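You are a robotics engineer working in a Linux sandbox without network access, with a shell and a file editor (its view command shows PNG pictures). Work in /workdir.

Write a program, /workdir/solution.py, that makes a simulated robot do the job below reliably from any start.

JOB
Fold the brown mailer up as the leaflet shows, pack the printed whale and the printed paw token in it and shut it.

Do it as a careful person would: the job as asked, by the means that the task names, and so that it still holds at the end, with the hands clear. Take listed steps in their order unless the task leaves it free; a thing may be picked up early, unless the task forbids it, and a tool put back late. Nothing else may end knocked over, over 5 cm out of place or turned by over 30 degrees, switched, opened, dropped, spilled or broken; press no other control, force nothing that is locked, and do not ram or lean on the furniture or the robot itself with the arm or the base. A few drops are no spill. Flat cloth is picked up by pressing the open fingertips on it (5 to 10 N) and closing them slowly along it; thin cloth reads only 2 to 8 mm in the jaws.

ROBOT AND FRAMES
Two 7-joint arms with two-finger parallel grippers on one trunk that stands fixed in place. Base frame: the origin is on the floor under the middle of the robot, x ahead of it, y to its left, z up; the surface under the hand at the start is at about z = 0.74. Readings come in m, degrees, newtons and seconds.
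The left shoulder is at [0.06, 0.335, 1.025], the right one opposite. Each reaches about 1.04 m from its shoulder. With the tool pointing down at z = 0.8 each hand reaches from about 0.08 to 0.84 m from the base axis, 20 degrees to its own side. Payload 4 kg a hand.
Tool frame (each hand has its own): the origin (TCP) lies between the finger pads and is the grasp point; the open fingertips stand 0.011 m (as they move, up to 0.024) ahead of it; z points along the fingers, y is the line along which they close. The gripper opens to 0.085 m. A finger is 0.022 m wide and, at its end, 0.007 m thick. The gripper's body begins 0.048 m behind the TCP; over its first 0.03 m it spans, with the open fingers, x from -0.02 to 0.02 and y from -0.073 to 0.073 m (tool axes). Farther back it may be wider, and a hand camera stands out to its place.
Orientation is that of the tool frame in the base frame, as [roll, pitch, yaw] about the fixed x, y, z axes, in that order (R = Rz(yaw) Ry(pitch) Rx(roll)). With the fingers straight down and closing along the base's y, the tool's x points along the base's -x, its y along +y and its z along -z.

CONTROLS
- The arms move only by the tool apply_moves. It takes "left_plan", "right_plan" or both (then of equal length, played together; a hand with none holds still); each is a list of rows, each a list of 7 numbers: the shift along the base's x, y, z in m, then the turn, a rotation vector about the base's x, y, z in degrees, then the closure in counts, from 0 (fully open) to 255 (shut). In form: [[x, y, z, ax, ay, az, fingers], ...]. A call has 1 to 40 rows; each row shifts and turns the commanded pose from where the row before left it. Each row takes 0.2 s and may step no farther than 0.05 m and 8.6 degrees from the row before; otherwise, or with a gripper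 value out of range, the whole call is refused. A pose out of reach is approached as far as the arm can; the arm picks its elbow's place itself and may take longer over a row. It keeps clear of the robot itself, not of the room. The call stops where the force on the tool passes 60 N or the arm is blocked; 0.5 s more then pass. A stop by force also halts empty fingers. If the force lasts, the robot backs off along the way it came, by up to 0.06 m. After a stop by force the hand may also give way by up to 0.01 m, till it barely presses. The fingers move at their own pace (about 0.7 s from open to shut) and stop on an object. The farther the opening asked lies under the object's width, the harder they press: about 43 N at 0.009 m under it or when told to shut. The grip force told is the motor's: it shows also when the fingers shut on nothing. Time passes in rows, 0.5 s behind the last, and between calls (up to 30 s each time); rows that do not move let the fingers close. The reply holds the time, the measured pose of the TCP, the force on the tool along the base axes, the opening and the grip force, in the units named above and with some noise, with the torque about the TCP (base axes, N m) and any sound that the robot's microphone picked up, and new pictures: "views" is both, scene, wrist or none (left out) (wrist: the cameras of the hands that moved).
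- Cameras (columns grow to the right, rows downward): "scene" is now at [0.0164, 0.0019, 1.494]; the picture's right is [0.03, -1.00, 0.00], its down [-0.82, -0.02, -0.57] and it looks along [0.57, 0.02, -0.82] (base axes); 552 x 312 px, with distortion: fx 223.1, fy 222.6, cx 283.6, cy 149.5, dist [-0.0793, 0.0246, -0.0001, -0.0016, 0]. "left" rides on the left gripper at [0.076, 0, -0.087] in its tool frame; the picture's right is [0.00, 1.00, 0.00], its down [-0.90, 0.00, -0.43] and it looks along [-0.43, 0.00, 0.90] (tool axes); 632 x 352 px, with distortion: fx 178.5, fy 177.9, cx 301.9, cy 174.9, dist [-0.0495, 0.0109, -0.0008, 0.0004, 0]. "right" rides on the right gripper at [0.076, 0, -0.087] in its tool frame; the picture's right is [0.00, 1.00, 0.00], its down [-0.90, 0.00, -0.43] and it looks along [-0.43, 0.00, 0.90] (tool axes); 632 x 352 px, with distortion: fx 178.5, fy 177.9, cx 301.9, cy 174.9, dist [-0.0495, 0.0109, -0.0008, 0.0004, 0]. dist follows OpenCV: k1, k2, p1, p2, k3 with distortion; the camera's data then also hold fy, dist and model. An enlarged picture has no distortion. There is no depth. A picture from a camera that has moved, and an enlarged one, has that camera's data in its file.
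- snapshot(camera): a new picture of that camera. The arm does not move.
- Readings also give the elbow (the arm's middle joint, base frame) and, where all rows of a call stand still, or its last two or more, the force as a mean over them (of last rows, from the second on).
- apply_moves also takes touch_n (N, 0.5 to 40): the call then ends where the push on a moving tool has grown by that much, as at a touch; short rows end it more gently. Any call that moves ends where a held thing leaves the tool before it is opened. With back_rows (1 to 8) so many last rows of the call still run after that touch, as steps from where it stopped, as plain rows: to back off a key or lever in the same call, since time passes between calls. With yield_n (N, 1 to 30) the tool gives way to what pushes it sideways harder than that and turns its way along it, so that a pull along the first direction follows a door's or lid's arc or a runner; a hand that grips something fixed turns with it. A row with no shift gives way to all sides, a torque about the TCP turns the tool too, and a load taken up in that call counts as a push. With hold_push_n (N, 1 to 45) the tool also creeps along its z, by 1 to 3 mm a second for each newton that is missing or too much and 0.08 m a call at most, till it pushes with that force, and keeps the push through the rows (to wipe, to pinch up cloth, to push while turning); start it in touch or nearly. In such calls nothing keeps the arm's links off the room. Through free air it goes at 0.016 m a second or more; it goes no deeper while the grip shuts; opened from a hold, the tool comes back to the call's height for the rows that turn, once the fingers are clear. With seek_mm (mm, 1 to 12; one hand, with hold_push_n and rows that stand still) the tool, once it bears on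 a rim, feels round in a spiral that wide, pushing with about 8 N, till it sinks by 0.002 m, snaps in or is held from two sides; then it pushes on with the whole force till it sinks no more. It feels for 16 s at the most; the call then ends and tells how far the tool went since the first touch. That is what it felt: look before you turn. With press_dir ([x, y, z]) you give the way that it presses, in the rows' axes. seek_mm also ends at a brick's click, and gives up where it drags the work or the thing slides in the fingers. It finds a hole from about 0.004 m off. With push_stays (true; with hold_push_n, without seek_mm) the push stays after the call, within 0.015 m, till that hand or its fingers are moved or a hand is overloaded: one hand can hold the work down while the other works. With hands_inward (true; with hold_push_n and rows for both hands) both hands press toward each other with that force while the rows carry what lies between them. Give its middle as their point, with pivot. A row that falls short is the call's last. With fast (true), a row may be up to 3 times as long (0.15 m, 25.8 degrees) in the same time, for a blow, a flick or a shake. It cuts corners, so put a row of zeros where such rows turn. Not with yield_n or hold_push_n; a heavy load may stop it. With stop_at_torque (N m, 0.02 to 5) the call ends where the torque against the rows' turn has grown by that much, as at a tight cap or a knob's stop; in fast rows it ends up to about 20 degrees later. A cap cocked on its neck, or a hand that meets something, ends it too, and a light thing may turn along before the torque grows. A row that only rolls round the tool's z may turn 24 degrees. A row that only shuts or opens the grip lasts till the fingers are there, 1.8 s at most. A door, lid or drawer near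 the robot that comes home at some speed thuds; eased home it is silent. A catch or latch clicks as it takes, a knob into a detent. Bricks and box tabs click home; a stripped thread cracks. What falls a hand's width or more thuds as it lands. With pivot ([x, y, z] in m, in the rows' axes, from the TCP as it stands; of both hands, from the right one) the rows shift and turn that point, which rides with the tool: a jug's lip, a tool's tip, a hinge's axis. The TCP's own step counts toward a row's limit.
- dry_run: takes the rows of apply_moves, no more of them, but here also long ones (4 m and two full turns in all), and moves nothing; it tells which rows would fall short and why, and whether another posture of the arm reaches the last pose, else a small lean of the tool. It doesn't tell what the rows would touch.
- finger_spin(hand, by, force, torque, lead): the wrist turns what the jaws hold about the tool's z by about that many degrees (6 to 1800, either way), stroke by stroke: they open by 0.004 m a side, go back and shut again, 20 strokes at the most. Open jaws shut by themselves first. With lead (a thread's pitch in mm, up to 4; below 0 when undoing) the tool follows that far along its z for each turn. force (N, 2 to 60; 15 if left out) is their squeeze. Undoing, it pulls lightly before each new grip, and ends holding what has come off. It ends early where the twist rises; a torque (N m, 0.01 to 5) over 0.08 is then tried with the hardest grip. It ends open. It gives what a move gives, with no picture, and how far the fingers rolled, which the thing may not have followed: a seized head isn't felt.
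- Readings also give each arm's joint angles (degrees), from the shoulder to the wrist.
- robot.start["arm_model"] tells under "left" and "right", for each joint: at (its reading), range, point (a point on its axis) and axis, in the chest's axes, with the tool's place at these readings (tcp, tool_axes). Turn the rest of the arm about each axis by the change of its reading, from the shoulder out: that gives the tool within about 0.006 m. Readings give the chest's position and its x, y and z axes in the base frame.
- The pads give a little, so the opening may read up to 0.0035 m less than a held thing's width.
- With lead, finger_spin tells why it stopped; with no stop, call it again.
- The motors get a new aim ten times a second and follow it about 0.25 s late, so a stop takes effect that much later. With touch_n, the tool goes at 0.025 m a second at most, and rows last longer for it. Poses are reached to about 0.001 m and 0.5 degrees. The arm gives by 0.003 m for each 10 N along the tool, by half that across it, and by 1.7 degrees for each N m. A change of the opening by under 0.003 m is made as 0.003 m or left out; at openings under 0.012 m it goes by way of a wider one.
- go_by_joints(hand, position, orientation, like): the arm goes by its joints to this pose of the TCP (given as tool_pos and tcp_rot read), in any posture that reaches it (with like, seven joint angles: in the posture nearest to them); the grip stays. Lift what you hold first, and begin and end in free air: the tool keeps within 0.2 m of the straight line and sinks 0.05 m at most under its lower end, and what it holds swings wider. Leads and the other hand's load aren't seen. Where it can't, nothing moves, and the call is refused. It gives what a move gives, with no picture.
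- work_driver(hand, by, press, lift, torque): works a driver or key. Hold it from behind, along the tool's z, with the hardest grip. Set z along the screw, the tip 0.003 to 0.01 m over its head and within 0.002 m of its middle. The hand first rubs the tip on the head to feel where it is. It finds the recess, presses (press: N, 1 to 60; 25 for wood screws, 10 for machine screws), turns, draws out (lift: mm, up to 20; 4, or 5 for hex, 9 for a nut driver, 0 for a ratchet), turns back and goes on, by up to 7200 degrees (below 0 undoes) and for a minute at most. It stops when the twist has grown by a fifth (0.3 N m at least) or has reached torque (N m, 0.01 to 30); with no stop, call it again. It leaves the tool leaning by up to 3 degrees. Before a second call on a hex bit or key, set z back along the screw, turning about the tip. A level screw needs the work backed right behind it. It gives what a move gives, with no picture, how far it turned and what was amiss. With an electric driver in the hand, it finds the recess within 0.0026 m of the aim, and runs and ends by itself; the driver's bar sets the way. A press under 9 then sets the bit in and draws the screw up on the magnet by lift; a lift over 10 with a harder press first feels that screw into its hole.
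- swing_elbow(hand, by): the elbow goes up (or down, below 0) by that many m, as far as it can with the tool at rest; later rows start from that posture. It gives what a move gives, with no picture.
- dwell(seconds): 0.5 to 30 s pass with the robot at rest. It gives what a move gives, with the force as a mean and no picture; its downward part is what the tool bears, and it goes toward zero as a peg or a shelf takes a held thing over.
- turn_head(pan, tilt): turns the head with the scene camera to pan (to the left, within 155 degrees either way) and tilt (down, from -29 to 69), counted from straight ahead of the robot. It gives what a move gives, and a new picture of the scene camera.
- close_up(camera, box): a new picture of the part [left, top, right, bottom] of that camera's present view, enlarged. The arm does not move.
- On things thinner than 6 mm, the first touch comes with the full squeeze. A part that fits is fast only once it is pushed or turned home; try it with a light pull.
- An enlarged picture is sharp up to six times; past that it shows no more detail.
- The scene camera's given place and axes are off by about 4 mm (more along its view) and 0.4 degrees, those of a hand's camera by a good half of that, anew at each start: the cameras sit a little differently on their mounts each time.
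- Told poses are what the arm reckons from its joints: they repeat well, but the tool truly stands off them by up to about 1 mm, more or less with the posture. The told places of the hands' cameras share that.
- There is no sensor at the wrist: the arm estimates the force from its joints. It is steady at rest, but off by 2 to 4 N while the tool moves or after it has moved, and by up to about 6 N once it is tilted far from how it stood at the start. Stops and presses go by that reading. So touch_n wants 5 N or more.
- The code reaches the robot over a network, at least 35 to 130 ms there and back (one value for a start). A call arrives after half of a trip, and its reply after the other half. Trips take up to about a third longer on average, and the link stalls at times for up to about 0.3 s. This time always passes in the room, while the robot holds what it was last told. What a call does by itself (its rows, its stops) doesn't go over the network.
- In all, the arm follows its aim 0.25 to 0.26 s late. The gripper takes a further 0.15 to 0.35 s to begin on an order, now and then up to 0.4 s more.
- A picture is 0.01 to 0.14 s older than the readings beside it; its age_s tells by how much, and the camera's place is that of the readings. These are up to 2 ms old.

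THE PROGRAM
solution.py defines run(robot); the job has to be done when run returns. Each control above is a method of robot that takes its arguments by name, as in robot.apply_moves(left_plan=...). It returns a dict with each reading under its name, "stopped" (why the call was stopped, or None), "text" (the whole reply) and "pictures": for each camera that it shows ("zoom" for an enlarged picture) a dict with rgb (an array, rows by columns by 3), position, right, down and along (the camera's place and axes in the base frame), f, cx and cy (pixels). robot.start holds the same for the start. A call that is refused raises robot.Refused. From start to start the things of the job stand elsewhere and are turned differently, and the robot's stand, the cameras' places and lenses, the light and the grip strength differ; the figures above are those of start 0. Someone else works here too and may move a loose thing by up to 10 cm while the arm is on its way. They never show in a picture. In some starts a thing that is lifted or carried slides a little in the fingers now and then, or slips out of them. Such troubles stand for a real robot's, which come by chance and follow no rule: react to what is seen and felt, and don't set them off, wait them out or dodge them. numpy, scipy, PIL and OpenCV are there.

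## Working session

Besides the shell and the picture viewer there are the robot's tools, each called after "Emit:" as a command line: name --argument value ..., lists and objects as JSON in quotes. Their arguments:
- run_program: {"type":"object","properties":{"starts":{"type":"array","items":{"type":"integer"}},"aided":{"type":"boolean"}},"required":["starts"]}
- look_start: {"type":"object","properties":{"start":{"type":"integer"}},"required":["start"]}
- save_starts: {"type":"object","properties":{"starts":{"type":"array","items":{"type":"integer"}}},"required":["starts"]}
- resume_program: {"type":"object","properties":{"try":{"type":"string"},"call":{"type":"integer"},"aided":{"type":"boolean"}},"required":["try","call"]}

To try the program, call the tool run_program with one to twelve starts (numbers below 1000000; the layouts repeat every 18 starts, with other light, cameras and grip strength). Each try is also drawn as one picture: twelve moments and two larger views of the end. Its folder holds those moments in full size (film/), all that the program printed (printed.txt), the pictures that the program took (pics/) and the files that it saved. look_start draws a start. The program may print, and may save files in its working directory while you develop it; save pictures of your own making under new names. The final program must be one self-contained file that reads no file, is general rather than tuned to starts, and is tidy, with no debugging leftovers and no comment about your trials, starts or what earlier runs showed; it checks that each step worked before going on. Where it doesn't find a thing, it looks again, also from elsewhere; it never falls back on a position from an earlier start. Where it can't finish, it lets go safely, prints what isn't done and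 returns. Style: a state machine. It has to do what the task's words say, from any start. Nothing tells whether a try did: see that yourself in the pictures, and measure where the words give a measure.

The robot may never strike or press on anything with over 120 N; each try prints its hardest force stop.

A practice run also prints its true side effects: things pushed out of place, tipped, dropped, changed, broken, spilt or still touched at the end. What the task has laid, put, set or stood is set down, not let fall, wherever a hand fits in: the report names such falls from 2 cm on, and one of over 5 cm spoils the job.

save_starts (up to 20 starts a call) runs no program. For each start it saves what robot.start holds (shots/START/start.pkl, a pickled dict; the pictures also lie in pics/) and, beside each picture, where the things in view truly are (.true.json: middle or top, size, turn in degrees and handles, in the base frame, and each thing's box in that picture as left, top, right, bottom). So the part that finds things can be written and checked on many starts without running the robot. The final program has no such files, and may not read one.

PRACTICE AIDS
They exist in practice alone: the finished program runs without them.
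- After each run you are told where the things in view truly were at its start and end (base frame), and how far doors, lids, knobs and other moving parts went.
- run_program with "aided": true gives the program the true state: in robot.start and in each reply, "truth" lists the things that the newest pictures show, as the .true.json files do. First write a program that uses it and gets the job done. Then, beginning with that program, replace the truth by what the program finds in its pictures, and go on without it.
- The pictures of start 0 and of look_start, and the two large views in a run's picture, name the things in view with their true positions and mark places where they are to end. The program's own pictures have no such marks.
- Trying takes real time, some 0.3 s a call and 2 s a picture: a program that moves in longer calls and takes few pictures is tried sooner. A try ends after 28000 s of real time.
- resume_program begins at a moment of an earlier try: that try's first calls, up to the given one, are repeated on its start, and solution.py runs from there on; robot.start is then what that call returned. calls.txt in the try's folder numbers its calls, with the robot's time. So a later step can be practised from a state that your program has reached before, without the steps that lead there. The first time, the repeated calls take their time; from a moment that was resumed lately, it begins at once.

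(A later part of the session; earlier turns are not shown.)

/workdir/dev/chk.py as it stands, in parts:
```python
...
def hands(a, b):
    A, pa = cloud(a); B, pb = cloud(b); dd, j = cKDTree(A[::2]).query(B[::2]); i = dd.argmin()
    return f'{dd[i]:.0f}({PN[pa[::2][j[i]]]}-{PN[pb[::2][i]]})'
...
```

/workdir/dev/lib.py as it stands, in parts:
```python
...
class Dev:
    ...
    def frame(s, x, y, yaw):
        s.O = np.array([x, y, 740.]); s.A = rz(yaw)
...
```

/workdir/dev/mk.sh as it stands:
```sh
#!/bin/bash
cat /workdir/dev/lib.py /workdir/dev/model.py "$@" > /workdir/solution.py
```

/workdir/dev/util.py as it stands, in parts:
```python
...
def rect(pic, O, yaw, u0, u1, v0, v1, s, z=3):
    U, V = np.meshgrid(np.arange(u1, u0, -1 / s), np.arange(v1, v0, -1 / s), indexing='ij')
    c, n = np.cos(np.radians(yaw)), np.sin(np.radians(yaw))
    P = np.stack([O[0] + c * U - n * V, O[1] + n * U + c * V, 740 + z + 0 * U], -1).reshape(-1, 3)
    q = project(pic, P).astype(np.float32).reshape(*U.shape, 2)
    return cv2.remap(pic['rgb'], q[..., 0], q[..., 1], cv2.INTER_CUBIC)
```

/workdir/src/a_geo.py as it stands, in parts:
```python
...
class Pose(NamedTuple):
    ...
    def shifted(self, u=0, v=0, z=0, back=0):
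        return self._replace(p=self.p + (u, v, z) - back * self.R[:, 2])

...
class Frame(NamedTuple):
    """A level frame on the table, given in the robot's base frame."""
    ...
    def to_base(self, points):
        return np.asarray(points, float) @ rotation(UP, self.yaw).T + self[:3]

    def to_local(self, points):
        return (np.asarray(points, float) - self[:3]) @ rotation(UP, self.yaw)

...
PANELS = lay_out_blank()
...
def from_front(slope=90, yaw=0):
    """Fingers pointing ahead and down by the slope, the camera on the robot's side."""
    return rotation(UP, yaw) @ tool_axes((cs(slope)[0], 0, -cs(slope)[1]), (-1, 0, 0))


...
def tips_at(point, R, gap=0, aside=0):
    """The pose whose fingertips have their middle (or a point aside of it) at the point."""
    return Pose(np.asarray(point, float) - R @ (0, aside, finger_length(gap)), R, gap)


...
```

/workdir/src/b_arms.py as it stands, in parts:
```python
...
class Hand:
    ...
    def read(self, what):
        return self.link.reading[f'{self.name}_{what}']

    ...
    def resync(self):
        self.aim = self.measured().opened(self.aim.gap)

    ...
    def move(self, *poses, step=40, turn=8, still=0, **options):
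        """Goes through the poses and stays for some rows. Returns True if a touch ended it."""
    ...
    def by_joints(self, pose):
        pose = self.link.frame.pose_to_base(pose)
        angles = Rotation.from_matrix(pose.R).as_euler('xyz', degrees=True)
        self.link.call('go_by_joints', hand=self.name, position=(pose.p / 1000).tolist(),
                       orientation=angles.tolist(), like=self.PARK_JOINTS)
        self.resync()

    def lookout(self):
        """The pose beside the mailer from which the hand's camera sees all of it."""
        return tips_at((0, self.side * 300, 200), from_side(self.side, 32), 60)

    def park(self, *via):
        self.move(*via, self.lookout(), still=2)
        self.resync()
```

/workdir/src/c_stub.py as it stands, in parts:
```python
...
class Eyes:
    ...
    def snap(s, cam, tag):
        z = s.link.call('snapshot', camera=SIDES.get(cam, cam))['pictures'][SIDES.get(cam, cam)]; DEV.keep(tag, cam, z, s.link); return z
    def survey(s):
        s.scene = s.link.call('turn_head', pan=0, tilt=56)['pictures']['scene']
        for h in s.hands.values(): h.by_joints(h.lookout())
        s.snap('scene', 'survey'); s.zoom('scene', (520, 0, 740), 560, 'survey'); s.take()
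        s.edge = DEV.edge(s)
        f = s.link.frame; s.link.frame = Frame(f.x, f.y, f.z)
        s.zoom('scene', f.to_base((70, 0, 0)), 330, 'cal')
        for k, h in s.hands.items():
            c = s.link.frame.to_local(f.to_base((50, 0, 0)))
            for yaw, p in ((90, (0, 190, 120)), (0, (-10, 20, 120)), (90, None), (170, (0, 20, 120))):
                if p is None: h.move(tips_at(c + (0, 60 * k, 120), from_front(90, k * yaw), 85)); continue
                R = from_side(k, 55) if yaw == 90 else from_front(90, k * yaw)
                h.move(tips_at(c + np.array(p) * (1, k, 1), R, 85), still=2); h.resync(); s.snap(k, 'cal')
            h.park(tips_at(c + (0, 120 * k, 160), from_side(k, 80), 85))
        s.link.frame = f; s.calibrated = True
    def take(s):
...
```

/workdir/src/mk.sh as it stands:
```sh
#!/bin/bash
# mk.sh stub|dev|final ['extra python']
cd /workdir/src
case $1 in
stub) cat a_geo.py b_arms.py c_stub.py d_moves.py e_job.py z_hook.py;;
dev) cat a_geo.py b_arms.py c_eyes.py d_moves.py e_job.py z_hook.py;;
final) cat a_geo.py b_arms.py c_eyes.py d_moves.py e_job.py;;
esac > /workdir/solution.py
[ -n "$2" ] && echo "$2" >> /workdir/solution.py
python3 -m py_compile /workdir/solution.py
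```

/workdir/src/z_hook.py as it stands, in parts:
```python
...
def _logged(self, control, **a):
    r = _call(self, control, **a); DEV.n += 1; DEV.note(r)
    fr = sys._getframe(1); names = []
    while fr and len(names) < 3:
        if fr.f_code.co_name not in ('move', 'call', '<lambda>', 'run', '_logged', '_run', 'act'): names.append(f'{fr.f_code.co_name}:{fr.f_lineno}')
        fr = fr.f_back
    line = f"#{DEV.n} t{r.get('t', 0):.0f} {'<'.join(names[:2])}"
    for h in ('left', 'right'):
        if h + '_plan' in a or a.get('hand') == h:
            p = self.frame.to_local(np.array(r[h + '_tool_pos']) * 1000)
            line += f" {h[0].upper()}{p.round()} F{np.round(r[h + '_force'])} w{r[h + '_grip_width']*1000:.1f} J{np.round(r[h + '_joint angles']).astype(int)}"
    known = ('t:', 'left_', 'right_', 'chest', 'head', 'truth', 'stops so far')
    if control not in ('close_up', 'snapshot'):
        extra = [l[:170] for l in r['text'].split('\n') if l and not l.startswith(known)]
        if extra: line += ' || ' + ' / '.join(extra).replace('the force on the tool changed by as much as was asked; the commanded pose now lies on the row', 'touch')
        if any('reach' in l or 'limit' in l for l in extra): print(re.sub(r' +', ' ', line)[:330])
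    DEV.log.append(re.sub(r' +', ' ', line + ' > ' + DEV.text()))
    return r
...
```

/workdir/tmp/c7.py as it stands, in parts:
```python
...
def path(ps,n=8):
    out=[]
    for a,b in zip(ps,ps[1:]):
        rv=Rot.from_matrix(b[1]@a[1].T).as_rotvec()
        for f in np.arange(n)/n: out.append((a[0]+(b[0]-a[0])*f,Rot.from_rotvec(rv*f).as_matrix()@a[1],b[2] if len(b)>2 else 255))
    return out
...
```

Emit:
run_program --starts '[16]' --aided true

```text
start 16: the program ran to its end; ended at 52 s after 25 calls; force stops 0; side effects: none; picture: runs/041_start16/film.png
truly, at the start (base frame, m): brown mailer middle [0.476, 0.178, 0.741], turned -88.0 degrees; printed whale middle [0.563, 0.398, 0.748], turned -44.0 degrees; brown mailer inside top [0.48, 0.178, 0.743], turned -88.0 degrees; printed paw token middle [0.512, -0.196, 0.748], turned -78.0 degrees; brown mailer left inner wall middle [0.47, 0.356, 0.741], turned to -0.0 degrees (shut 90.0, open 0.0); brown mailer left wall top middle [0.471, 0.324, 0.741], turned to -0.0 degrees (shut 90.0, open 0.0); brown mailer left outer wall middle [0.472, 0.291, 0.741], turned to -0.0 degrees (shut 90.0, open 0.0); brown mailer left back ear middle [0.549, 0.282, 0.741], turned to 0.0 degrees (shut 90.0, open 0.0); brown mailer left front ear middle [0.396, 0.277, 0.741], turned to -0.0 degrees (shut 90.0, open 0.0); brown mailer left lid wing middle [0.628, 0.277, 0.741], turned to 0.0 degrees (shut 90.0, open 0.0); brown mailer right inner wall middle [0.482, 0.0, 0.741], turned to -0.0 degrees (shut 90.0, open 0.0); brown mailer right wall top middle [0.481, 0.032, 0.741], turned to -0.0 degrees (shut 90.0, open 0.0); brown mailer back wall middle [0.554, 0.181, 0.741], turned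 to -0.0 degrees (shut 90.0, open 0.0); brown mailer right outer wall middle [0.48, 0.065, 0.741], turned to -0.0 degrees (shut 90.0, open 0.0); brown mailer front wall middle [0.398, 0.176, 0.741], turned to 0.0 degrees (shut 90.0, open 0.0); brown mailer right front ear middle [0.402, 0.074, 0.741], turned to -0.0 degrees (shut 90.0, open 0.0)
truly, at the end (base frame, m): brown mailer middle [0.476, 0.178, 0.741], turned -88.0 degrees; printed whale middle [0.563, 0.398, 0.748], turned -44.0 degrees; brown mailer inside top [0.48, 0.178, 0.743], turned -88.0 degrees; printed paw token middle [0.512, -0.196, 0.748], turned -78.0 degrees; brown mailer right inner wall middle [0.482, 0.0, 0.741], turned to -0.0 degrees (shut 90.0, open 0.0); brown mailer left inner wall middle [0.47, 0.356, 0.741], turned to -0.0 degrees (shut 90.0, open 0.0); brown mailer right wall top middle [0.481, 0.032, 0.741], turned to -0.0 degrees (shut 90.0, open 0.0); brown mailer left wall top middle [0.471, 0.324, 0.741], turned to -0.0 degrees (shut 90.0, open 0.0); brown mailer right outer wall middle [0.48, 0.065, 0.741], turned to -0.0 degrees (shut 90.0, open 0.0); brown mailer left outer wall middle [0.472, 0.291, 0.741], turned to -0.0 degrees (shut 90.0, open 0.0); brown mailer right front ear middle [0.402, 0.074, 0.741], turned to -0.0 degrees (shut 90.0, open 0.0); brown mailer left back ear middle [0.549, 0.282, 0.741], turned to 0.0 degrees (shut 90.0, open 0.0); brown mailer right back ear middle [0.556, 0.079, 0.741], turned to 0.0 degrees (shut 90.0, open 0.0); brown mailer left front ear middle [0.396, 0.277, 0.741], turned to -0.0 degrees (shut 90.0, open 0.0); brown mailer left lid wing middle [0.628, 0.277, 0.741], turned to 0.0 degrees (shut 90.0, open 0.0); brown mailer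 right lid wing middle [0.634, 0.09, 0.741], turned to 0.0 degrees (shut 90.0, open 0.0)
truly, parts that move: brown mailer left inner wall turns from 90 (shut) to 0 (open) degrees: -0 at the start, -0 to -0 on the way, -0 at the end; brown mailer left wall top turns from 90 (shut) to 0 (open) degrees: -0 at the start, -0 to -0 on the way, -0 at the end; brown mailer left outer wall turns from 90 (shut) to 0 (open) degrees: -0 at the start, -0 to -0 on the way, -0 at the end; brown mailer left back ear turns from 90 (shut) to 0 (open) degrees: 0 at the start, 0 to 0 on the way, 0 at the end; brown mailer left front ear turns from 90 (shut) to 0 (open) degrees: -0 at the start, -0 to -0 on the way, -0 at the end; brown mailer left lid wing turns from 90 (shut) to 0 (open) degrees: 0 at the start, 0 to 0 on the way, 0 at the end; brown mailer right inner wall turns from 90 (shut) to 0 (open) degrees: -0 at the start, -0 to -0 on the way, -0 at the end; brown mailer right wall top turns from 90 (shut) to 0 (open) degrees: -0 at the start, -0 to -0 on the way, -0 at the end
#25 t52 find the things:  M(476,178,741,2,t0) w[ 84. 228.] t[  23. -375.]
The mailer is folded, packed and shut.
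real 51s
```

```bash
cd /workdir; cut -c1-200 runs/041_start16/log.txt; ls runs/041_start16 runs/041_start16/pics; python3 dev/sheet.py last 3 0.9
```

```text
== find the things
#1 t1 survey:397<<module>:74 > M(476,178,741,2,t0)
#2 t15 by_joints:355<survey:398 L[ 0. 316. 210.] F[-1. -3. -2.] w85.1 J[-71 65 -74 100 4 62 95] > M(476,178,741,2,t0)
#3 t20 by_joints:355<survey:398 R[ -0. -316. 210.] F[-0. 1. -3.] w85.1 J[-71 64 -74 100 3 62 96] > M(476,178,741,2,t0)
#4 t0 snap:395<survey:399 > M(476,178,741,2,t0)
#5 t0 zoom:392<survey:399 > M(476,178,741,2,t0)
#6 t0 zoom:392<survey:402 > M(476,178,741,2,t0)
#7 t21 survey:408<<module>:74 L[ 50. 198. 129.] F[-0. -2. -1.] w85.1 J[-57 60 -62 88 17 62 91] || left joints allow a turn about the tool's z of: [120.0, -320.0] > M(476,178,741,2,t0)
#8 t0 snap:395<survey:408 > M(476,178,741,2,t0)
#9 t25 survey:408<<module>:74 L[ 39. 21. 131.] F[0. 0. 1.] w85.1 J[-20 51 -66 95 50 68 122] || left joints allow a turn about the tool's z of: [60.0, -360.0] > M(476,178,741,2,t0)
#10 t0 snap:395<survey:408 > M(476,178,741,2,t0)
#11 t28 survey:406<<module>:74 L[ 50. 62. 132.] F[ 1. -2. 1.] w85.1 J[-17 42 -46 94 34 59 50] || left joints allow a turn about the tool's z of: [150.0, -310.0] > M(476,178,741,2,t0)
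#12 t31 survey:408<<module>:74 L[ 50. 22. 132.] F[-1. -1. -0.] w85.1 J[ 0 37 -25 93 18 54 -21] || left joints allow a turn about the tool's z of: [230.0, -220.0] > M(476,178,741,2,t0)
#13 t0 snap:395<survey:408 > M(476,178,741,2,t0)
#14 t35 park:364<survey:409 L[ -0. 317. 209.] F[ 0. -2. -3.] w60.5 J[-72 70 -68 69 7 92 105] || left joints allow a turn about the tool's z of: [110.0, -330.0] > M(476,178,741,2,t0)
#15 t38 survey:408<<module>:74 R[ 50. -193. 129.] F[ 1. 0. -1.] w85.1 J[-13 51 -50 96 8 33 64] || right joints allow a turn about the tool's z of: [290.0, -160.0] > M(476,178,741,2,t0)
#16 t0 snap:395<survey:408 > M(476,178,741,2,t0)
#17 t41 survey:408<<module>:74 R[ 40. -19. 131.] F[-2. 0. -2.] w85.1 J[ 34 65 -45 41 40 84 117] || right joints allow a turn about the tool's z of: [310.0, -60.0] > M(476,178,741,2,t0)
#18 t0 snap:395<survey:408 > M(476,178,741,2,t0)
#19 t44 survey:406<<module>:74 R[ 50. -58. 131.] F[ 0. -0. 1.] w85.1 J[ 33 58 -31 50 27 77 33] || right joints allow a turn about the tool's z of: [230.0, -150.0] > M(476,178,741,2,t0)
#20 t47 survey:408<<module>:74 R[ 50. -17. 131.] F[-0. -1. -1.] w85.1 J[ 42 62 -15 38 13 81 -41] || right joints allow a turn about the tool's z of: [140.0, -230.0] > M(476,178,741,2,t0)
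#21 t0 snap:395<survey:408 > M(476,178,741,2,t0)
#22 t52 park:364<survey:409 R[ 0. -316. 210.] F[ 1. 0. -4.] w60.5 J[-52 65 -78 109 8 37 78] || right joints allow a turn about the tool's z of: [320.0, -150.0] > M(476,178,741,2,t0)
#23 t0 zoom:392<look:422 > M(476,178,741,2,t0)
#24 t0 zoom:392<look:423 > M(476,178,741,2,t0)
#25 t0 zoom:392<look:423 > M(476,178,741,2,t0)
runs/041_start16:
calls.txt
film
film.png
log.txt
pics
pics.pkl
printed.txt
solution.py

runs/041_start16/pics:
000_left.json
000_left.png
000_right.json
000_right.png
000_scene.json
000_scene.png
001_scene.json
001_scene.png
005_scene.json
005_scene.png
006_zoom.json
006_zoom.png
007_zoom.json
007_zoom.png
009_left.json
009_left.png
012_left.json
012_left.png
016_left.json
016_left.png
020_right.json
020_right.png
022_right.json
022_right.png
026_right.json
026_right.png
029_zoom.json
029_zoom.png
030_zoom.json
030_zoom.png
031_zoom.json
031_zoom.png
/workdir/runs/041_start16 13
```

View /workdir/tmp/sheet.png

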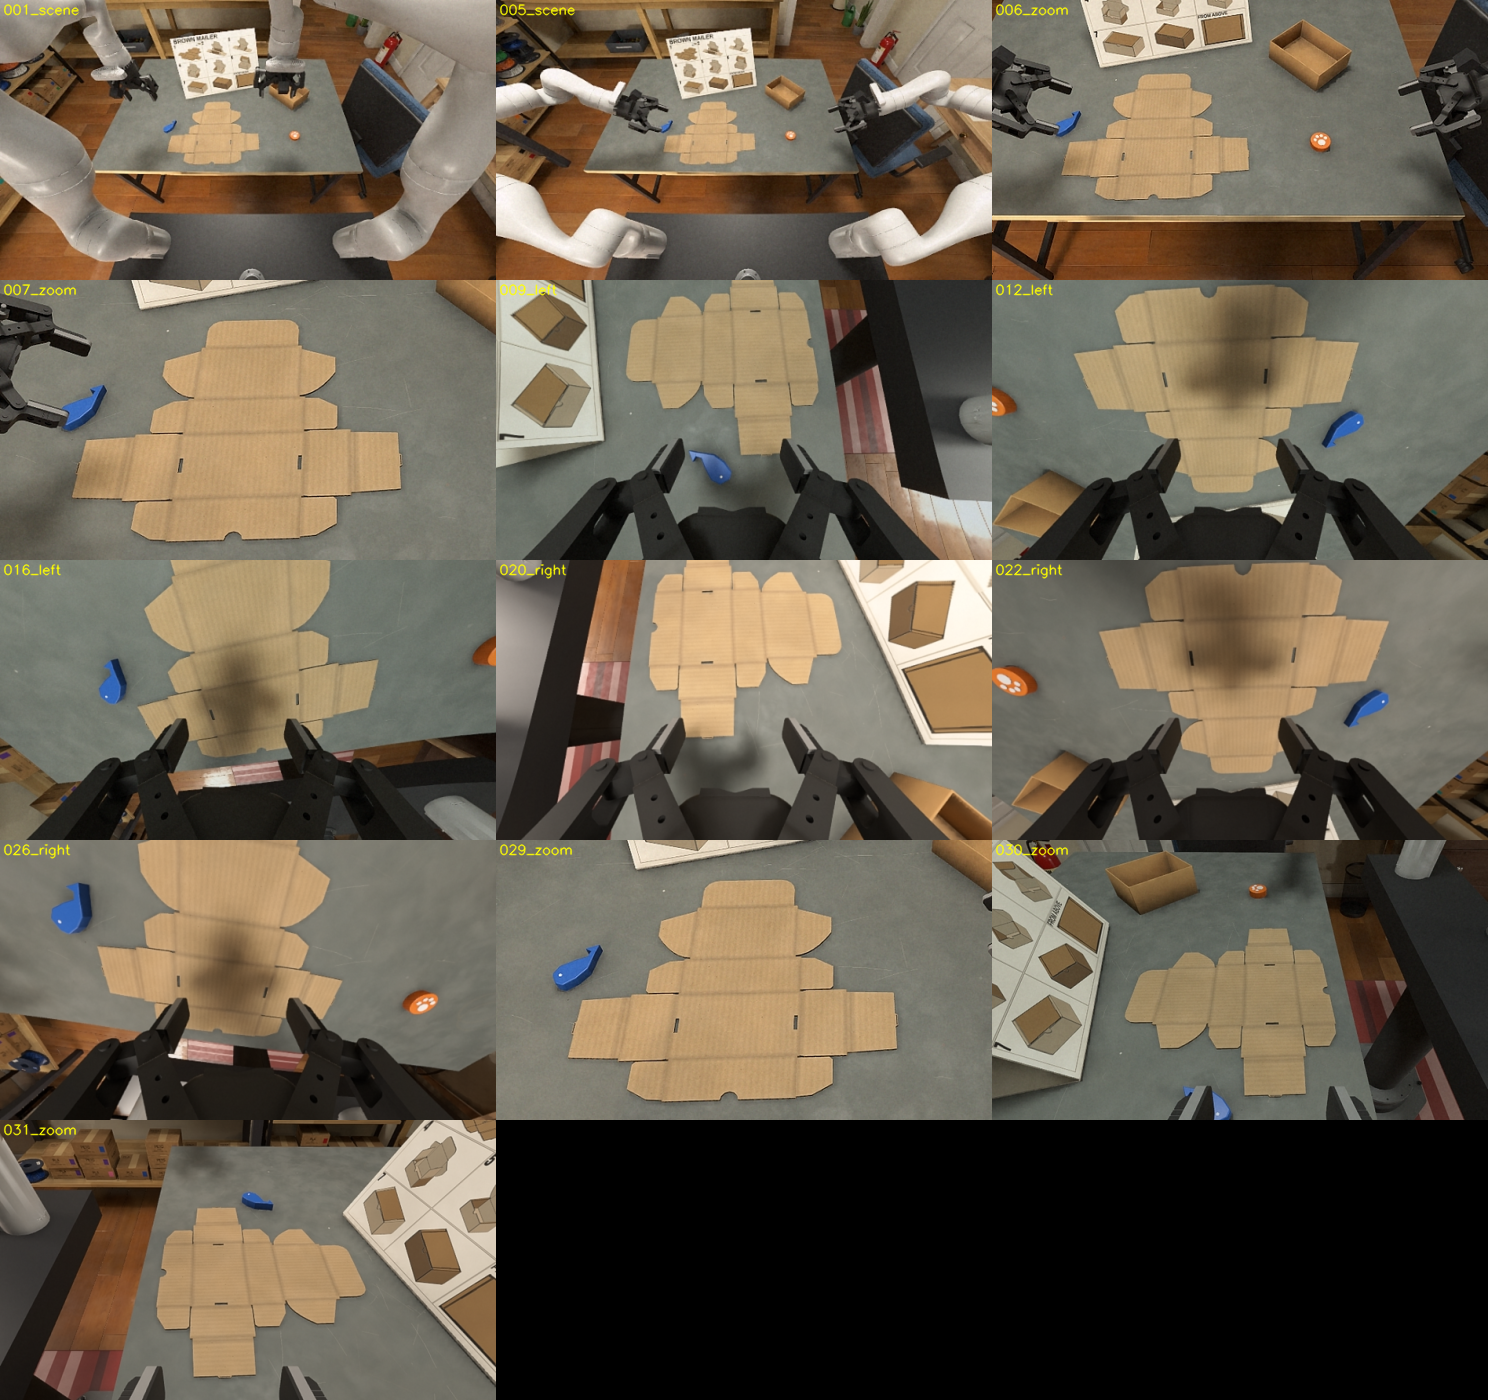

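```bash
cd /workdir; python3 - <<'E'
s=open('src/c_stub.py').read()
a=s.index("        f = s.link.frame; s.link.frame = Frame"); b=s.index("        s.link.frame = f; s.calibrated")
s=s[:a]+'''        f = s.link.frame; s.link.frame = Frame(f.x, f.y, f.z)
        for k, h in s.hands.items():
            c = s.link.frame.to_local(f.to_base((55, 0, 0)))
            at = lambda yaw: tips_at(c + (0, 0, 170), from_front(90, k * yaw), 85)
            h.move(at(0), still=2); h.resync(); s.snap(k, 'cal')
            h.move(at(90), at(180), still=2); h.resync(); s.snap(k, 'cal')
            h.park()
'''+s[b:]
s=s.replace("for h in s.hands.values(): h.by_joints(h.lookout())","for h in s.hands.values(): h.by_joints(h.lookout().shifted(-30, 70 * h.side, 30))")
open('src/c_stub.py','w').write(s)
s=open('src/z_hook.py').read()
s=s.replace("and not l.startswith(known)]","and not l.startswith(known) and 'joints allow' not in l]")
open('src/z_hook.py','w').write(s)
E
sed -i 's/PARK_JOINTS = .*/PARK_JOINTS = [-70, 65, -75, 100, 5, 62, 95]/' src/b_arms.py; src/mk.sh stub "OPT['last']=1; EDGE_OF=lambda f:0"
```

```text
(no output)
```

Emit:
run_program --starts '[8,12,9,13,2]' --aided true

```text
start 8: the program ran to its end; ended at 34 s after 18 calls; force stops 0; side effects: none; picture: runs/042_start8/film.png
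truly, at the start (base frame, m): brown mailer middle [0.484, 0.007, 0.741], turned -116.0 degrees; printed whale middle [0.518, 0.287, 0.748], turned -65.0 degrees; brown mailer inside top [0.487, 0.005, 0.743], turned -116.0 degrees; printed paw token middle [0.56, -0.301, 0.748], turned -72.0 degrees; brown mailer left inner wall middle [0.563, 0.166, 0.741], turned to -0.0 degrees (shut 90.0, open 0.0); brown mailer left front ear middle [0.46, 0.132, 0.741], turned to -0.0 degrees (shut 90.0, open 0.0); brown mailer left wall top middle [0.549, 0.138, 0.741], turned to -0.0 degrees (shut 90.0, open 0.0); brown mailer left outer wall middle [0.534, 0.108, 0.741], turned to -0.0 degrees (shut 90.0, open 0.0); brown mailer right inner wall middle [0.405, -0.152, 0.741], turned to -0.0 degrees (shut 90.0, open 0.0); brown mailer right back ear middle [0.508, -0.118, 0.741], turned to 0.0 degrees (shut 90.0, open 0.0); brown mailer right lid wing middle [0.581, -0.146, 0.741], turned to 0.0 degrees (shut 90.0, open 0.0); brown mailer right wall top middle [0.419, -0.124, 0.741], turned to -0.0 degrees (shut 90.0, open 0.0); brown mailer right outer wall middle [0.433, -0.094, 0.741], turned to -0.0 degrees (shut 90.0, open 0.0); brown mailer left back ear middle [0.598, 0.063, 0.741], turned to 0.0 degrees (shut 90.0, open 0.0); brown mailer front wall middle [0.414, 0.042, 0.741], turned to 0.0 degrees (shut 90.0, open 0.0); brown mailer right front ear middle [0.37, -0.049, 0.741], turned to -0.0 degrees (shut 90.0, open 0.0)
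truly, at the end (base frame, m): brown mailer middle [0.484, 0.007, 0.741], turned -116.0 degrees; printed whale middle [0.518, 0.287, 0.748], turned -65.0 degrees; brown mailer inside top [0.487, 0.005, 0.743], turned -116.0 degrees; printed paw token middle [0.56, -0.301, 0.748], turned -72.0 degrees; brown mailer left inner wall middle [0.563, 0.166, 0.741], turned to -0.0 degrees (shut 90.0, open 0.0); brown mailer right inner wall middle [0.405, -0.152, 0.741], turned to -0.0 degrees (shut 90.0, open 0.0); brown mailer right lid wing middle [0.581, -0.146, 0.741], turned to 0.0 degrees (shut 90.0, open 0.0); brown mailer left front ear middle [0.46, 0.132, 0.741], turned to -0.0 degrees (shut 90.0, open 0.0); brown mailer right back ear middle [0.508, -0.118, 0.741], turned to 0.0 degrees (shut 90.0, open 0.0); brown mailer left wall top middle [0.549, 0.138, 0.741], turned to -0.0 degrees (shut 90.0, open 0.0); brown mailer right wall top middle [0.419, -0.124, 0.741], turned to -0.0 degrees (shut 90.0, open 0.0); brown mailer left outer wall middle [0.534, 0.108, 0.741], turned to -0.0 degrees (shut 90.0, open 0.0); brown mailer right outer wall middle [0.433, -0.094, 0.741], turned to -0.0 degrees (shut 90.0, open 0.0); shipping box middle [0.744, -0.272, 0.77], turned -132.0 degrees; brown mailer left back ear middle [0.598, 0.063, 0.741], turned to 0.0 degrees (shut 90.0, open 0.0); brown mailer lid middle [0.623, -0.062, 0.741], turned to -0.0 degrees (shut 90.0, open 0.0)
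truly, parts that move: brown mailer left inner wall turns from 90 (shut) to 0 (open) degrees: -0 at the start, -0 to -0 on the way, -0 at the end; brown mailer left front ear turns from 90 (shut) to 0 (open) degrees: -0 at the start, -0 to -0 on the way, -0 at the end; brown mailer left wall top turns from 90 (shut) to 0 (open) degrees: -0 at the start, -0 to -0 on the way, -0 at the end; brown mailer left outer wall turns from 90 (shut) to 0 (open) degrees: -0 at the start, -0 to -0 on the way, -0 at the end; brown mailer right inner wall turns from 90 (shut) to 0 (open) degrees: -0 at the start, -0 to -0 on the way, -0 at the end; brown mailer right back ear turns from 90 (shut) to 0 (open) degrees: 0 at the start, 0 to 0 on the way, 0 at the end; brown mailer right lid wing turns from 90 (shut) to 0 (open) degrees: 0 at the start, 0 to 0 on the way, 0 at the end; brown mailer right wall top turns from 90 (shut) to 0 (open) degrees: -0 at the start, -0 to -0 on the way, -0 at the end
#18 t34 find the things:  M(484,7,741,-26,t0) w[-104.  276.] t[ 203. -244.]
The mailer is folded, packed and shut.
real 32s

start 12: the program ran to its end; ended at 45 s after 18 calls; force stops 0; side effects: none; picture: runs/042_start12/film.png
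truly, at the start (base frame, m): brown mailer middle [0.58, 0.017, 0.741], turned -78.0 degrees; printed whale middle [0.628, 0.318, 0.748], turned -8.0 degrees; brown mailer inside top [0.584, 0.018, 0.743], turned -78.0 degrees; printed paw token middle [0.656, -0.359, 0.748], turned -95.0 degrees; brown mailer left front ear middle [0.484, 0.1, 0.741], turned to -0.0 degrees (shut 90.0, open 0.0); brown mailer left inner wall middle [0.542, 0.191, 0.741], turned to -0.0 degrees (shut 90.0, open 0.0); brown mailer left wall top middle [0.549, 0.16, 0.741], turned to -0.0 degrees (shut 90.0, open 0.0); brown mailer left outer wall middle [0.556, 0.127, 0.741], turned to -0.0 degrees (shut 90.0, open 0.0); brown mailer front wall middle [0.504, 0.0, 0.741], turned to 0.0 degrees (shut 90.0, open 0.0); brown mailer left back ear middle [0.634, 0.132, 0.741], turned to 0.0 degrees (shut 90.0, open 0.0); brown mailer back wall middle [0.657, 0.034, 0.741], turned to -0.0 degrees (shut 90.0, open 0.0)
truly, at the end (base frame, m): brown mailer middle [0.58, 0.017, 0.741], turned -78.0 degrees; printed whale middle [0.628, 0.318, 0.748], turned -8.0 degrees; brown mailer inside top [0.584, 0.018, 0.743], turned -78.0 degrees; printed paw token middle [0.656, -0.359, 0.748], turned -95.0 degrees; brown mailer left inner wall middle [0.542, 0.191, 0.741], turned to -0.0 degrees (shut 90.0, open 0.0); brown mailer right inner wall middle [0.618, -0.157, 0.741], turned to -0.0 degrees (shut 90.0, open 0.0); brown mailer left wall top middle [0.549, 0.16, 0.741], turned to -0.0 degrees (shut 90.0, open 0.0); brown mailer right wall top middle [0.612, -0.125, 0.741], turned to -0.0 degrees (shut 90.0, open 0.0); brown mailer left outer wall middle [0.556, 0.127, 0.741], turned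 to -0.0 degrees (shut 90.0, open 0.0); brown mailer left back ear middle [0.634, 0.132, 0.741], turned to 0.0 degrees (shut 90.0, open 0.0); brown mailer right outer wall middle [0.605, -0.093, 0.741], turned to -0.0 degrees (shut 90.0, open 0.0); brown mailer right front ear middle [0.527, -0.098, 0.741], turned to -0.0 degrees (shut 90.0, open 0.0); brown mailer left lid wing middle [0.712, 0.141, 0.741], turned to 0.0 degrees (shut 90.0, open 0.0); shipping box middle [0.813, -0.39, 0.77], turned -173.0 degrees; brown mailer left front ear middle [0.484, 0.1, 0.741], turned to -0.0 degrees (shut 90.0, open 0.0); brown mailer right back ear middle [0.677, -0.065, 0.741], turned to 0.0 degrees (shut 90.0, open 0.0)
truly, parts that move: brown mailer left front ear turns from 90 (shut) to 0 (open) degrees: -0 at the start, -0 to -0 on the way, -0 at the end; brown mailer left inner wall turns from 90 (shut) to 0 (open) degrees: -0 at the start, -0 to -0 on the way, -0 at the end; brown mailer left wall top turns from 90 (shut) to 0 (open) degrees: -0 at the start, -0 to -0 on the way, -0 at the end; brown mailer left outer wall turns from 90 (shut) to 0 (open) degrees: -0 at the start, -0 to -0 on the way, -0 at the end; brown mailer front wall turns from 90 (shut) to 0 (open) degrees: 0 at the start, 0 to 0 on the way, 0 at the end; brown mailer left back ear turns from 90 (shut) to 0 (open) degrees: 0 at the start, 0 to 0 on the way, 0 at the end; brown mailer back wall turns from 90 (shut) to 0 (open) degrees: -0 at the start, -0 to -0 on the way, -0 at the end; brown mailer right inner wall turns from 90 (shut) to 0 (open) degrees: -0 at the start, -0 to -0 on the way, -0 at the end
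#18 t45 find the things:  M(580,17,741,12,t0) w[ 95. 290.] t[  -4. -384.]
The mailer is folded, packed and shut.
real 42s

start 9: the program ran to its end; ended at 35 s after 18 calls; force stops 0; side effects: none; picture: runs/042_start9/film.png
truly, at the start (base frame, m): brown mailer middle [0.476, -0.149, 0.741], turned -66.0 degrees; printed whale middle [0.551, 0.257, 0.748], turned 123.0 degrees; brown mailer inside top [0.479, -0.147, 0.743], turned -66.0 degrees; printed paw token middle [0.509, -0.398, 0.748], turned -86.0 degrees; brown mailer left lid wing middle [0.58, -0.001, 0.741], turned to 0.0 degrees (shut 90.0, open 0.0); brown mailer left back ear middle [0.505, -0.025, 0.741], turned to 0.0 degrees (shut 90.0, open 0.0); brown mailer left inner wall middle [0.404, 0.014, 0.741], turned to -0.0 degrees (shut 90.0, open 0.0); brown mailer left wall top middle [0.417, -0.015, 0.741], turned to -0.0 degrees (shut 90.0, open 0.0); brown mailer right front ear middle [0.446, -0.273, 0.741], turned to -0.0 degrees (shut 90.0, open 0.0); brown mailer left outer wall middle [0.43, -0.046, 0.741], turned to -0.0 degrees (shut 90.0, open 0.0); brown mailer right wall top middle [0.535, -0.282, 0.741], turned to -0.0 degrees (shut 90.0, open 0.0); brown mailer right outer wall middle [0.521, -0.252, 0.741], turned to -0.0 degrees (shut 90.0, open 0.0); brown mailer lid middle [0.618, -0.086, 0.741], turned to -0.0 degrees (shut 90.0, open 0.0); brown mailer right inner wall middle [0.547, -0.312, 0.741], turned to -0.0 degrees (shut 90.0, open 0.0); brown mailer back wall middle [0.548, -0.117, 0.741], turned to -0.0 degrees (shut 90.0, open 0.0); brown mailer tuck flap middle [0.685, -0.057, 0.741], turned to -0.0 degrees (shut 90.0, open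 0.0)
truly, at the end (base frame, m): brown mailer middle [0.476, -0.149, 0.741], turned -66.0 degrees; printed whale middle [0.551, 0.257, 0.748], turned 123.0 degrees; brown mailer inside top [0.479, -0.147, 0.743], turned -66.0 degrees; printed paw token middle [0.509, -0.398, 0.748], turned -86.0 degrees; shipping box middle [0.645, -0.419, 0.77], turned 89.0 degrees; brown mailer left inner wall middle [0.404, 0.014, 0.741], turned to -0.0 degrees (shut 90.0, open 0.0); brown mailer right inner wall middle [0.547, -0.312, 0.741], turned to -0.0 degrees (shut 90.0, open 0.0); brown mailer left wall top middle [0.417, -0.015, 0.741], turned to -0.0 degrees (shut 90.0, open 0.0); brown mailer right wall top middle [0.535, -0.282, 0.741], turned to -0.0 degrees (shut 90.0, open 0.0); brown mailer left back ear middle [0.505, -0.025, 0.741], turned to 0.0 degrees (shut 90.0, open 0.0); brown mailer right front ear middle [0.446, -0.273, 0.741], turned to -0.0 degrees (shut 90.0, open 0.0); brown mailer left lid wing middle [0.58, -0.001, 0.741], turned to 0.0 degrees (shut 90.0, open 0.0); brown mailer left outer wall middle [0.43, -0.046, 0.741], turned to -0.0 degrees (shut 90.0, open 0.0); brown mailer right outer wall middle [0.521, -0.252, 0.741], turned to -0.0 degrees (shut 90.0, open 0.0); brown mailer left front ear middle [0.364, -0.087, 0.741], turned to -0.0 degrees (shut 90.0, open 0.0); brown mailer right back ear middle [0.587, -0.211, 0.741], turned to 0.0 degrees (shut 90.0, open 0.0)
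truly, parts that move: brown mailer left lid wing turns from 90 (shut) to 0 (open) degrees: 0 at the start, 0 to 0 on the way, 0 at the end; brown mailer left back ear turns from 90 (shut) to 0 (open) degrees: 0 at the start, 0 to 0 on the way, 0 at the end; brown mailer left inner wall turns from 90 (shut) to 0 (open) degrees: -0 at the start, -0 to -0 on the way, -0 at the end; brown mailer left wall top turns from 90 (shut) to 0 (open) degrees: -0 at the start, -0 to -0 on the way, -0 at the end; brown mailer right front ear turns from 90 (shut) to 0 (open) degrees: -0 at the start, -0 to -0 on the way, -0 at the end; brown mailer left outer wall turns from 90 (shut) to 0 (open) degrees: -0 at the start, -0 to -0 on the way, -0 at the end; brown mailer right wall top turns from 90 (shut) to 0 (open) degrees: -0 at the start, -0 to -0 on the way, -0 at the end; brown mailer right outer wall turns from 90 (shut) to 0 (open) degrees: -0 at the start, -0 to -0 on the way, -0 at the end
#18 t35 find the things:  M(476,-149,741,24,t0) w[236. 326.] t[ -71. -241.]
The mailer is folded, packed and shut.
real 34s

start 13: the program ran to its end; ended at 35 s after 18 calls; force stops 0; side effects: none; picture: runs/042_start13/film.png
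truly, at the start (base frame, m): brown mailer middle [0.482, -0.008, 0.741], turned -82.0 degrees; printed whale middle [0.564, 0.201, 0.748], turned 81.0 degrees; brown mailer inside top [0.486, -0.008, 0.743], turned -82.0 degrees; printed paw token middle [0.498, -0.409, 0.748], turned -71.0 degrees; brown mailer left back ear middle [0.544, 0.103, 0.741], turned to 0.0 degrees (shut 90.0, open 0.0); brown mailer left outer wall middle [0.466, 0.104, 0.741], turned to -0.0 degrees (shut 90.0, open 0.0); brown mailer left wall top middle [0.461, 0.136, 0.741], turned to -0.0 degrees (shut 90.0, open 0.0); brown mailer left inner wall middle [0.457, 0.168, 0.741], turned to -0.0 degrees (shut 90.0, open 0.0); brown mailer left lid wing middle [0.622, 0.106, 0.741], turned to 0.0 degrees (shut 90.0, open 0.0); brown mailer back wall middle [0.559, 0.003, 0.741], turned to -0.0 degrees (shut 90.0, open 0.0); brown mailer left front ear middle [0.391, 0.081, 0.741], turned to -0.0 degrees (shut 90.0, open 0.0); brown mailer lid middle [0.636, 0.013, 0.741], turned to -0.0 degrees (shut 90.0, open 0.0); brown mailer front wall middle [0.404, -0.019, 0.741], turned to 0.0 degrees (shut 90.0, open 0.0); brown mailer tuck flap middle [0.708, 0.023, 0.741], turned to -0.0 degrees (shut 90.0, open 0.0); brown mailer right back ear middle [0.572, -0.098, 0.741], turned to 0.0 degrees (shut 90.0, open 0.0); brown mailer right lid wing middle [0.648, -0.079, 0.741], turned to 0.0 degrees (shut 90.0, open 0.0)
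truly, at the end (base frame, m): brown mailer middle [0.482, -0.008, 0.741], turned -82.0 degrees; printed whale middle [0.564, 0.201, 0.748], turned 81.0 degrees; brown mailer inside top [0.486, -0.008, 0.743], turned -82.0 degrees; printed paw token middle [0.498, -0.409, 0.748], turned -71.0 degrees; brown mailer right inner wall middle [0.506, -0.184, 0.741], turned to -0.0 degrees (shut 90.0, open 0.0); brown mailer left inner wall middle [0.457, 0.168, 0.741], turned to -0.0 degrees (shut 90.0, open 0.0); brown mailer right wall top middle [0.502, -0.153, 0.741], turned to -0.0 degrees (shut 90.0, open 0.0); brown mailer left wall top middle [0.461, 0.136, 0.741], turned to -0.0 degrees (shut 90.0, open 0.0); brown mailer right outer wall middle [0.497, -0.12, 0.741], turned to -0.0 degrees (shut 90.0, open 0.0); brown mailer left outer wall middle [0.466, 0.104, 0.741], turned to -0.0 degrees (shut 90.0, open 0.0); brown mailer right front ear middle [0.419, -0.119, 0.741], turned to -0.0 degrees (shut 90.0, open 0.0); brown mailer left back ear middle [0.544, 0.103, 0.741], turned to 0.0 degrees (shut 90.0, open 0.0); brown mailer right back ear middle [0.572, -0.098, 0.741], turned to 0.0 degrees (shut 90.0, open 0.0); brown mailer left front ear middle [0.391, 0.081, 0.741], turned to -0.0 degrees (shut 90.0, open 0.0); brown mailer left lid wing middle [0.622, 0.106, 0.741], turned to 0.0 degrees (shut 90.0, open 0.0); brown mailer right lid wing middle [0.648, -0.079, 0.741], turned to 0.0 degrees (shut 90.0, open 0.0)
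truly, parts that move: brown mailer left back ear turns from 90 (shut) to 0 (open) degrees: 0 at the start, 0 to 0 on the way, 0 at the end; brown mailer left outer wall turns from 90 (shut) to 0 (open) degrees: -0 at the start, -0 to -0 on the way, -0 at the end; brown mailer left wall top turns from 90 (shut) to 0 (open) degrees: -0 at the start, -0 to -0 on the way, -0 at the end; brown mailer left inner wall turns from 90 (shut) to 0 (open) degrees: -0 at the start, -0 to -0 on the way, -0 at the end; brown mailer left lid wing turns from 90 (shut) to 0 (open) degrees: 0 at the start, 0 to 0 on the way, 0 at the end; brown mailer back wall turns from 90 (shut) to 0 (open) degrees: -0 at the start, -0 to -0 on the way, -0 at the end; brown mailer left front ear turns from 90 (shut) to 0 (open) degrees: -0 at the start, -0 to -0 on the way, -0 at the end; brown mailer lid turns from 90 (shut) to 0 (open) degrees: -0 at the start, -0 to -0 on the way, -0 at the end
#18 t35 find the things:  M(482,-8,741,8,t0) w[106. 181.] t[ -40. -399.]
The mailer is folded, packed and shut.
real 32s

start 2: the program ran to its end; ended at 35 s after 18 calls; force stops 0; side effects: none; picture: runs/042_start2/film.png
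truly, at the start (base frame, m): brown mailer middle [0.478, 0.076, 0.741], turned -103.0 degrees; printed whale middle [0.598, 0.326, 0.748], turned 148.0 degrees; brown mailer inside top [0.481, 0.075, 0.743], turned -103.0 degrees; printed paw token middle [0.585, -0.251, 0.748], turned -79.0 degrees; brown mailer left inner wall middle [0.518, 0.249, 0.741], turned to -0.0 degrees (shut 90.0, open 0.0); brown mailer left wall top middle [0.511, 0.218, 0.741], turned to -0.0 degrees (shut 90.0, open 0.0); brown mailer left outer wall middle [0.503, 0.186, 0.741], turned to -0.0 degrees (shut 90.0, open 0.0); brown mailer left front ear middle [0.425, 0.192, 0.741], turned to -0.0 degrees (shut 90.0, open 0.0); brown mailer left back ear middle [0.575, 0.157, 0.741], turned to 0.0 degrees (shut 90.0, open 0.0); brown mailer right inner wall middle [0.437, -0.097, 0.741], turned to 0.0 degrees (shut 90.0, open 0.0); brown mailer right wall top middle [0.444, -0.066, 0.741], turned to -0.0 degrees (shut 90.0, open 0.0); brown mailer left lid wing middle [0.65, 0.132, 0.741], turned to 0.0 degrees (shut 90.0, open 0.0); brown mailer front wall middle [0.401, 0.094, 0.741], turned to -0.0 degrees (shut 90.0, open 0.0); brown mailer right outer wall middle [0.452, -0.034, 0.741], turned to -0.0 degrees (shut 90.0, open 0.0); brown mailer right back ear middle [0.53, -0.04, 0.741], turned to 0.0 degrees (shut 90.0, open 0.0); brown mailer back wall middle [0.554, 0.058, 0.741], turned to 0.0 degrees (shut 90.0, open 0.0)
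truly, at the end (base frame, m): brown mailer middle [0.478, 0.076, 0.741], turned -103.0 degrees; printed whale middle [0.598, 0.326, 0.748], turned 148.0 degrees; brown mailer inside top [0.481, 0.075, 0.743], turned -103.0 degrees; printed paw token middle [0.585, -0.251, 0.748], turned -79.0 degrees; brown mailer right inner wall middle [0.437, -0.097, 0.741], turned to 0.0 degrees (shut 90.0, open 0.0); brown mailer left inner wall middle [0.518, 0.249, 0.741], turned to -0.0 degrees (shut 90.0, open 0.0); brown mailer right wall top middle [0.444, -0.066, 0.741], turned to -0.0 degrees (shut 90.0, open 0.0); brown mailer left wall top middle [0.511, 0.218, 0.741], turned to -0.0 degrees (shut 90.0, open 0.0); brown mailer right back ear middle [0.53, -0.04, 0.741], turned to 0.0 degrees (shut 90.0, open 0.0); brown mailer right outer wall middle [0.452, -0.034, 0.741], turned to -0.0 degrees (shut 90.0, open 0.0); brown mailer left front ear middle [0.425, 0.192, 0.741], turned to -0.0 degrees (shut 90.0, open 0.0); brown mailer left outer wall middle [0.503, 0.186, 0.741], turned to -0.0 degrees (shut 90.0, open 0.0); brown mailer right lid wing middle [0.608, -0.05, 0.741], turned to 0.0 degrees (shut 90.0, open 0.0); brown mailer right front ear middle [0.38, -0.005, 0.741], turned to -0.0 degrees (shut 90.0, open 0.0); brown mailer left back ear middle [0.575, 0.157, 0.741], turned to 0.0 degrees (shut 90.0, open 0.0); shipping box middle [0.748, -0.232, 0.77], turned -33.0 degrees
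truly, parts that move: brown mailer left inner wall turns from 90 (shut) to 0 (open) degrees: -0 at the start, -0 to -0 on the way, -0 at the end; brown mailer left wall top turns from 90 (shut) to 0 (open) degrees: -0 at the start, -0 to -0 on the way, -0 at the end; brown mailer left outer wall turns from 90 (shut) to 0 (open) degrees: -0 at the start, -0 to -0 on the way, -0 at the end; brown mailer left front ear turns from 90 (shut) to 0 (open) degrees: -0 at the start, -0 to -0 on the way, -0 at the end; brown mailer left back ear turns from 90 (shut) to 0 (open) degrees: 0 at the start, 0 to 0 on the way, 0 at the end; brown mailer right inner wall turns from 90 (shut) to 0 (open) degrees: 0 at the start, 0 to 0 on the way, 0 at the end; brown mailer right wall top turns from 90 (shut) to 0 (open) degrees: -0 at the start, -0 to -0 on the way, -0 at the end; brown mailer left lid wing turns from 90 (shut) to 0 (open) degrees: 0 at the start, 0 to 0 on the way, 0 at the end
#18 t35 find the things:  M(478,76,741,-13,t0) w[ 75. 266.] t[ 178. -295.]
The mailer is folded, packed and shut.
real 33s
```

```bash
cd /workdir; cat > dev/v.py <<'E'
import pickle, glob, sys
exec(open('/workdir/src/a_geo.py').read())
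np.set_printoptions(precision=1, suppress=True, linewidth=200)
def load(run): return pickle.load(open(glob.glob(f'/workdir/runs/{run}*/pics.pkl')[0], 'rb'))
def tframe(rec):
    T = rec['T']; m = T['brown mailer']; yaw = m['yaw'] + 90
    a, b = (np.array(T[f'{s} outer wall']['pivot']) * 1000 for s in ('left', 'right'))
    if 'left inner wall' in rec['fresh'] and 'right inner wall' in rec['fresh'] and abs(T['left outer wall']['now']) < 3 and abs(T['right outer wall']['now']) < 3:
        a, b = (np.array(T[f'{s} inner wall']['centre']) * 1000 for s in ('left', 'right')); y2 = np.degrees(np.arctan2(-(a - b)[0], (a - b)[1])); yaw = float(np.clip(y2, yaw - .5, yaw + .5))
    return Frame(m['centre'][0] * 1000, m['centre'][1] * 1000, 740, yaw)
E
python3 - <<'E'
exec(open('/workdir/dev/v.py').read()); sys.path.insert(0,'/workdir/dev'); import util
R=load('042_start13'); print([(r['tag'],r['cam'],r['pic']['rgb'].shape,round(r['pic']['f'])) for r in R]); print({k:v for k,v in R[1]['pic'].items() if k!='rgb'})
ims=[]
for r in (R[2],R[3]):
    f=tframe(r); s=2.4
    im=util.rect(r['pic'],f,f.yaw,-125,270,-30,230,s)[:,:,::-1].copy()
    for p in PANELS.values():
        cv2.polylines(im,[(np.column_stack([(230-p.outline[:,1])*s,(270-p.outline[:,0])*s])*16).astype(np.int32)],True,(255,0,0),1,cv2.LINE_AA,4)
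    ims.append(im)
cv2.imwrite('/workdir/tmp/a.png',np.hstack(ims))
E
```

```text
[('survey', 'scene', (312, 552, 3), 266), ('survey', 'scene', (315, 552, 3), 431), ('cal', 1, (352, 632, 3), 178), ('cal', 1, (352, 632, 3), 178), ('cal', -1, (352, 632, 3), 178), ('cal', -1, (352, 632, 3), 178), ('look', 'scene', (315, 552, 3), 761), ('look', 1, (351, 632, 3), 311), ('look', -1, (351, 632, 3), 317)]
{'position': array([ 0. , -0. ,  1.5]), 'right': array([-0., -1.,  0.]), 'down': array([-0.8,  0. , -0.6]), 'along': array([ 0.6, -0. , -0.8]), 'f': 430.8, 'cx': 275.9, 'cy': 155.3, 'age_s': 0.022}
```

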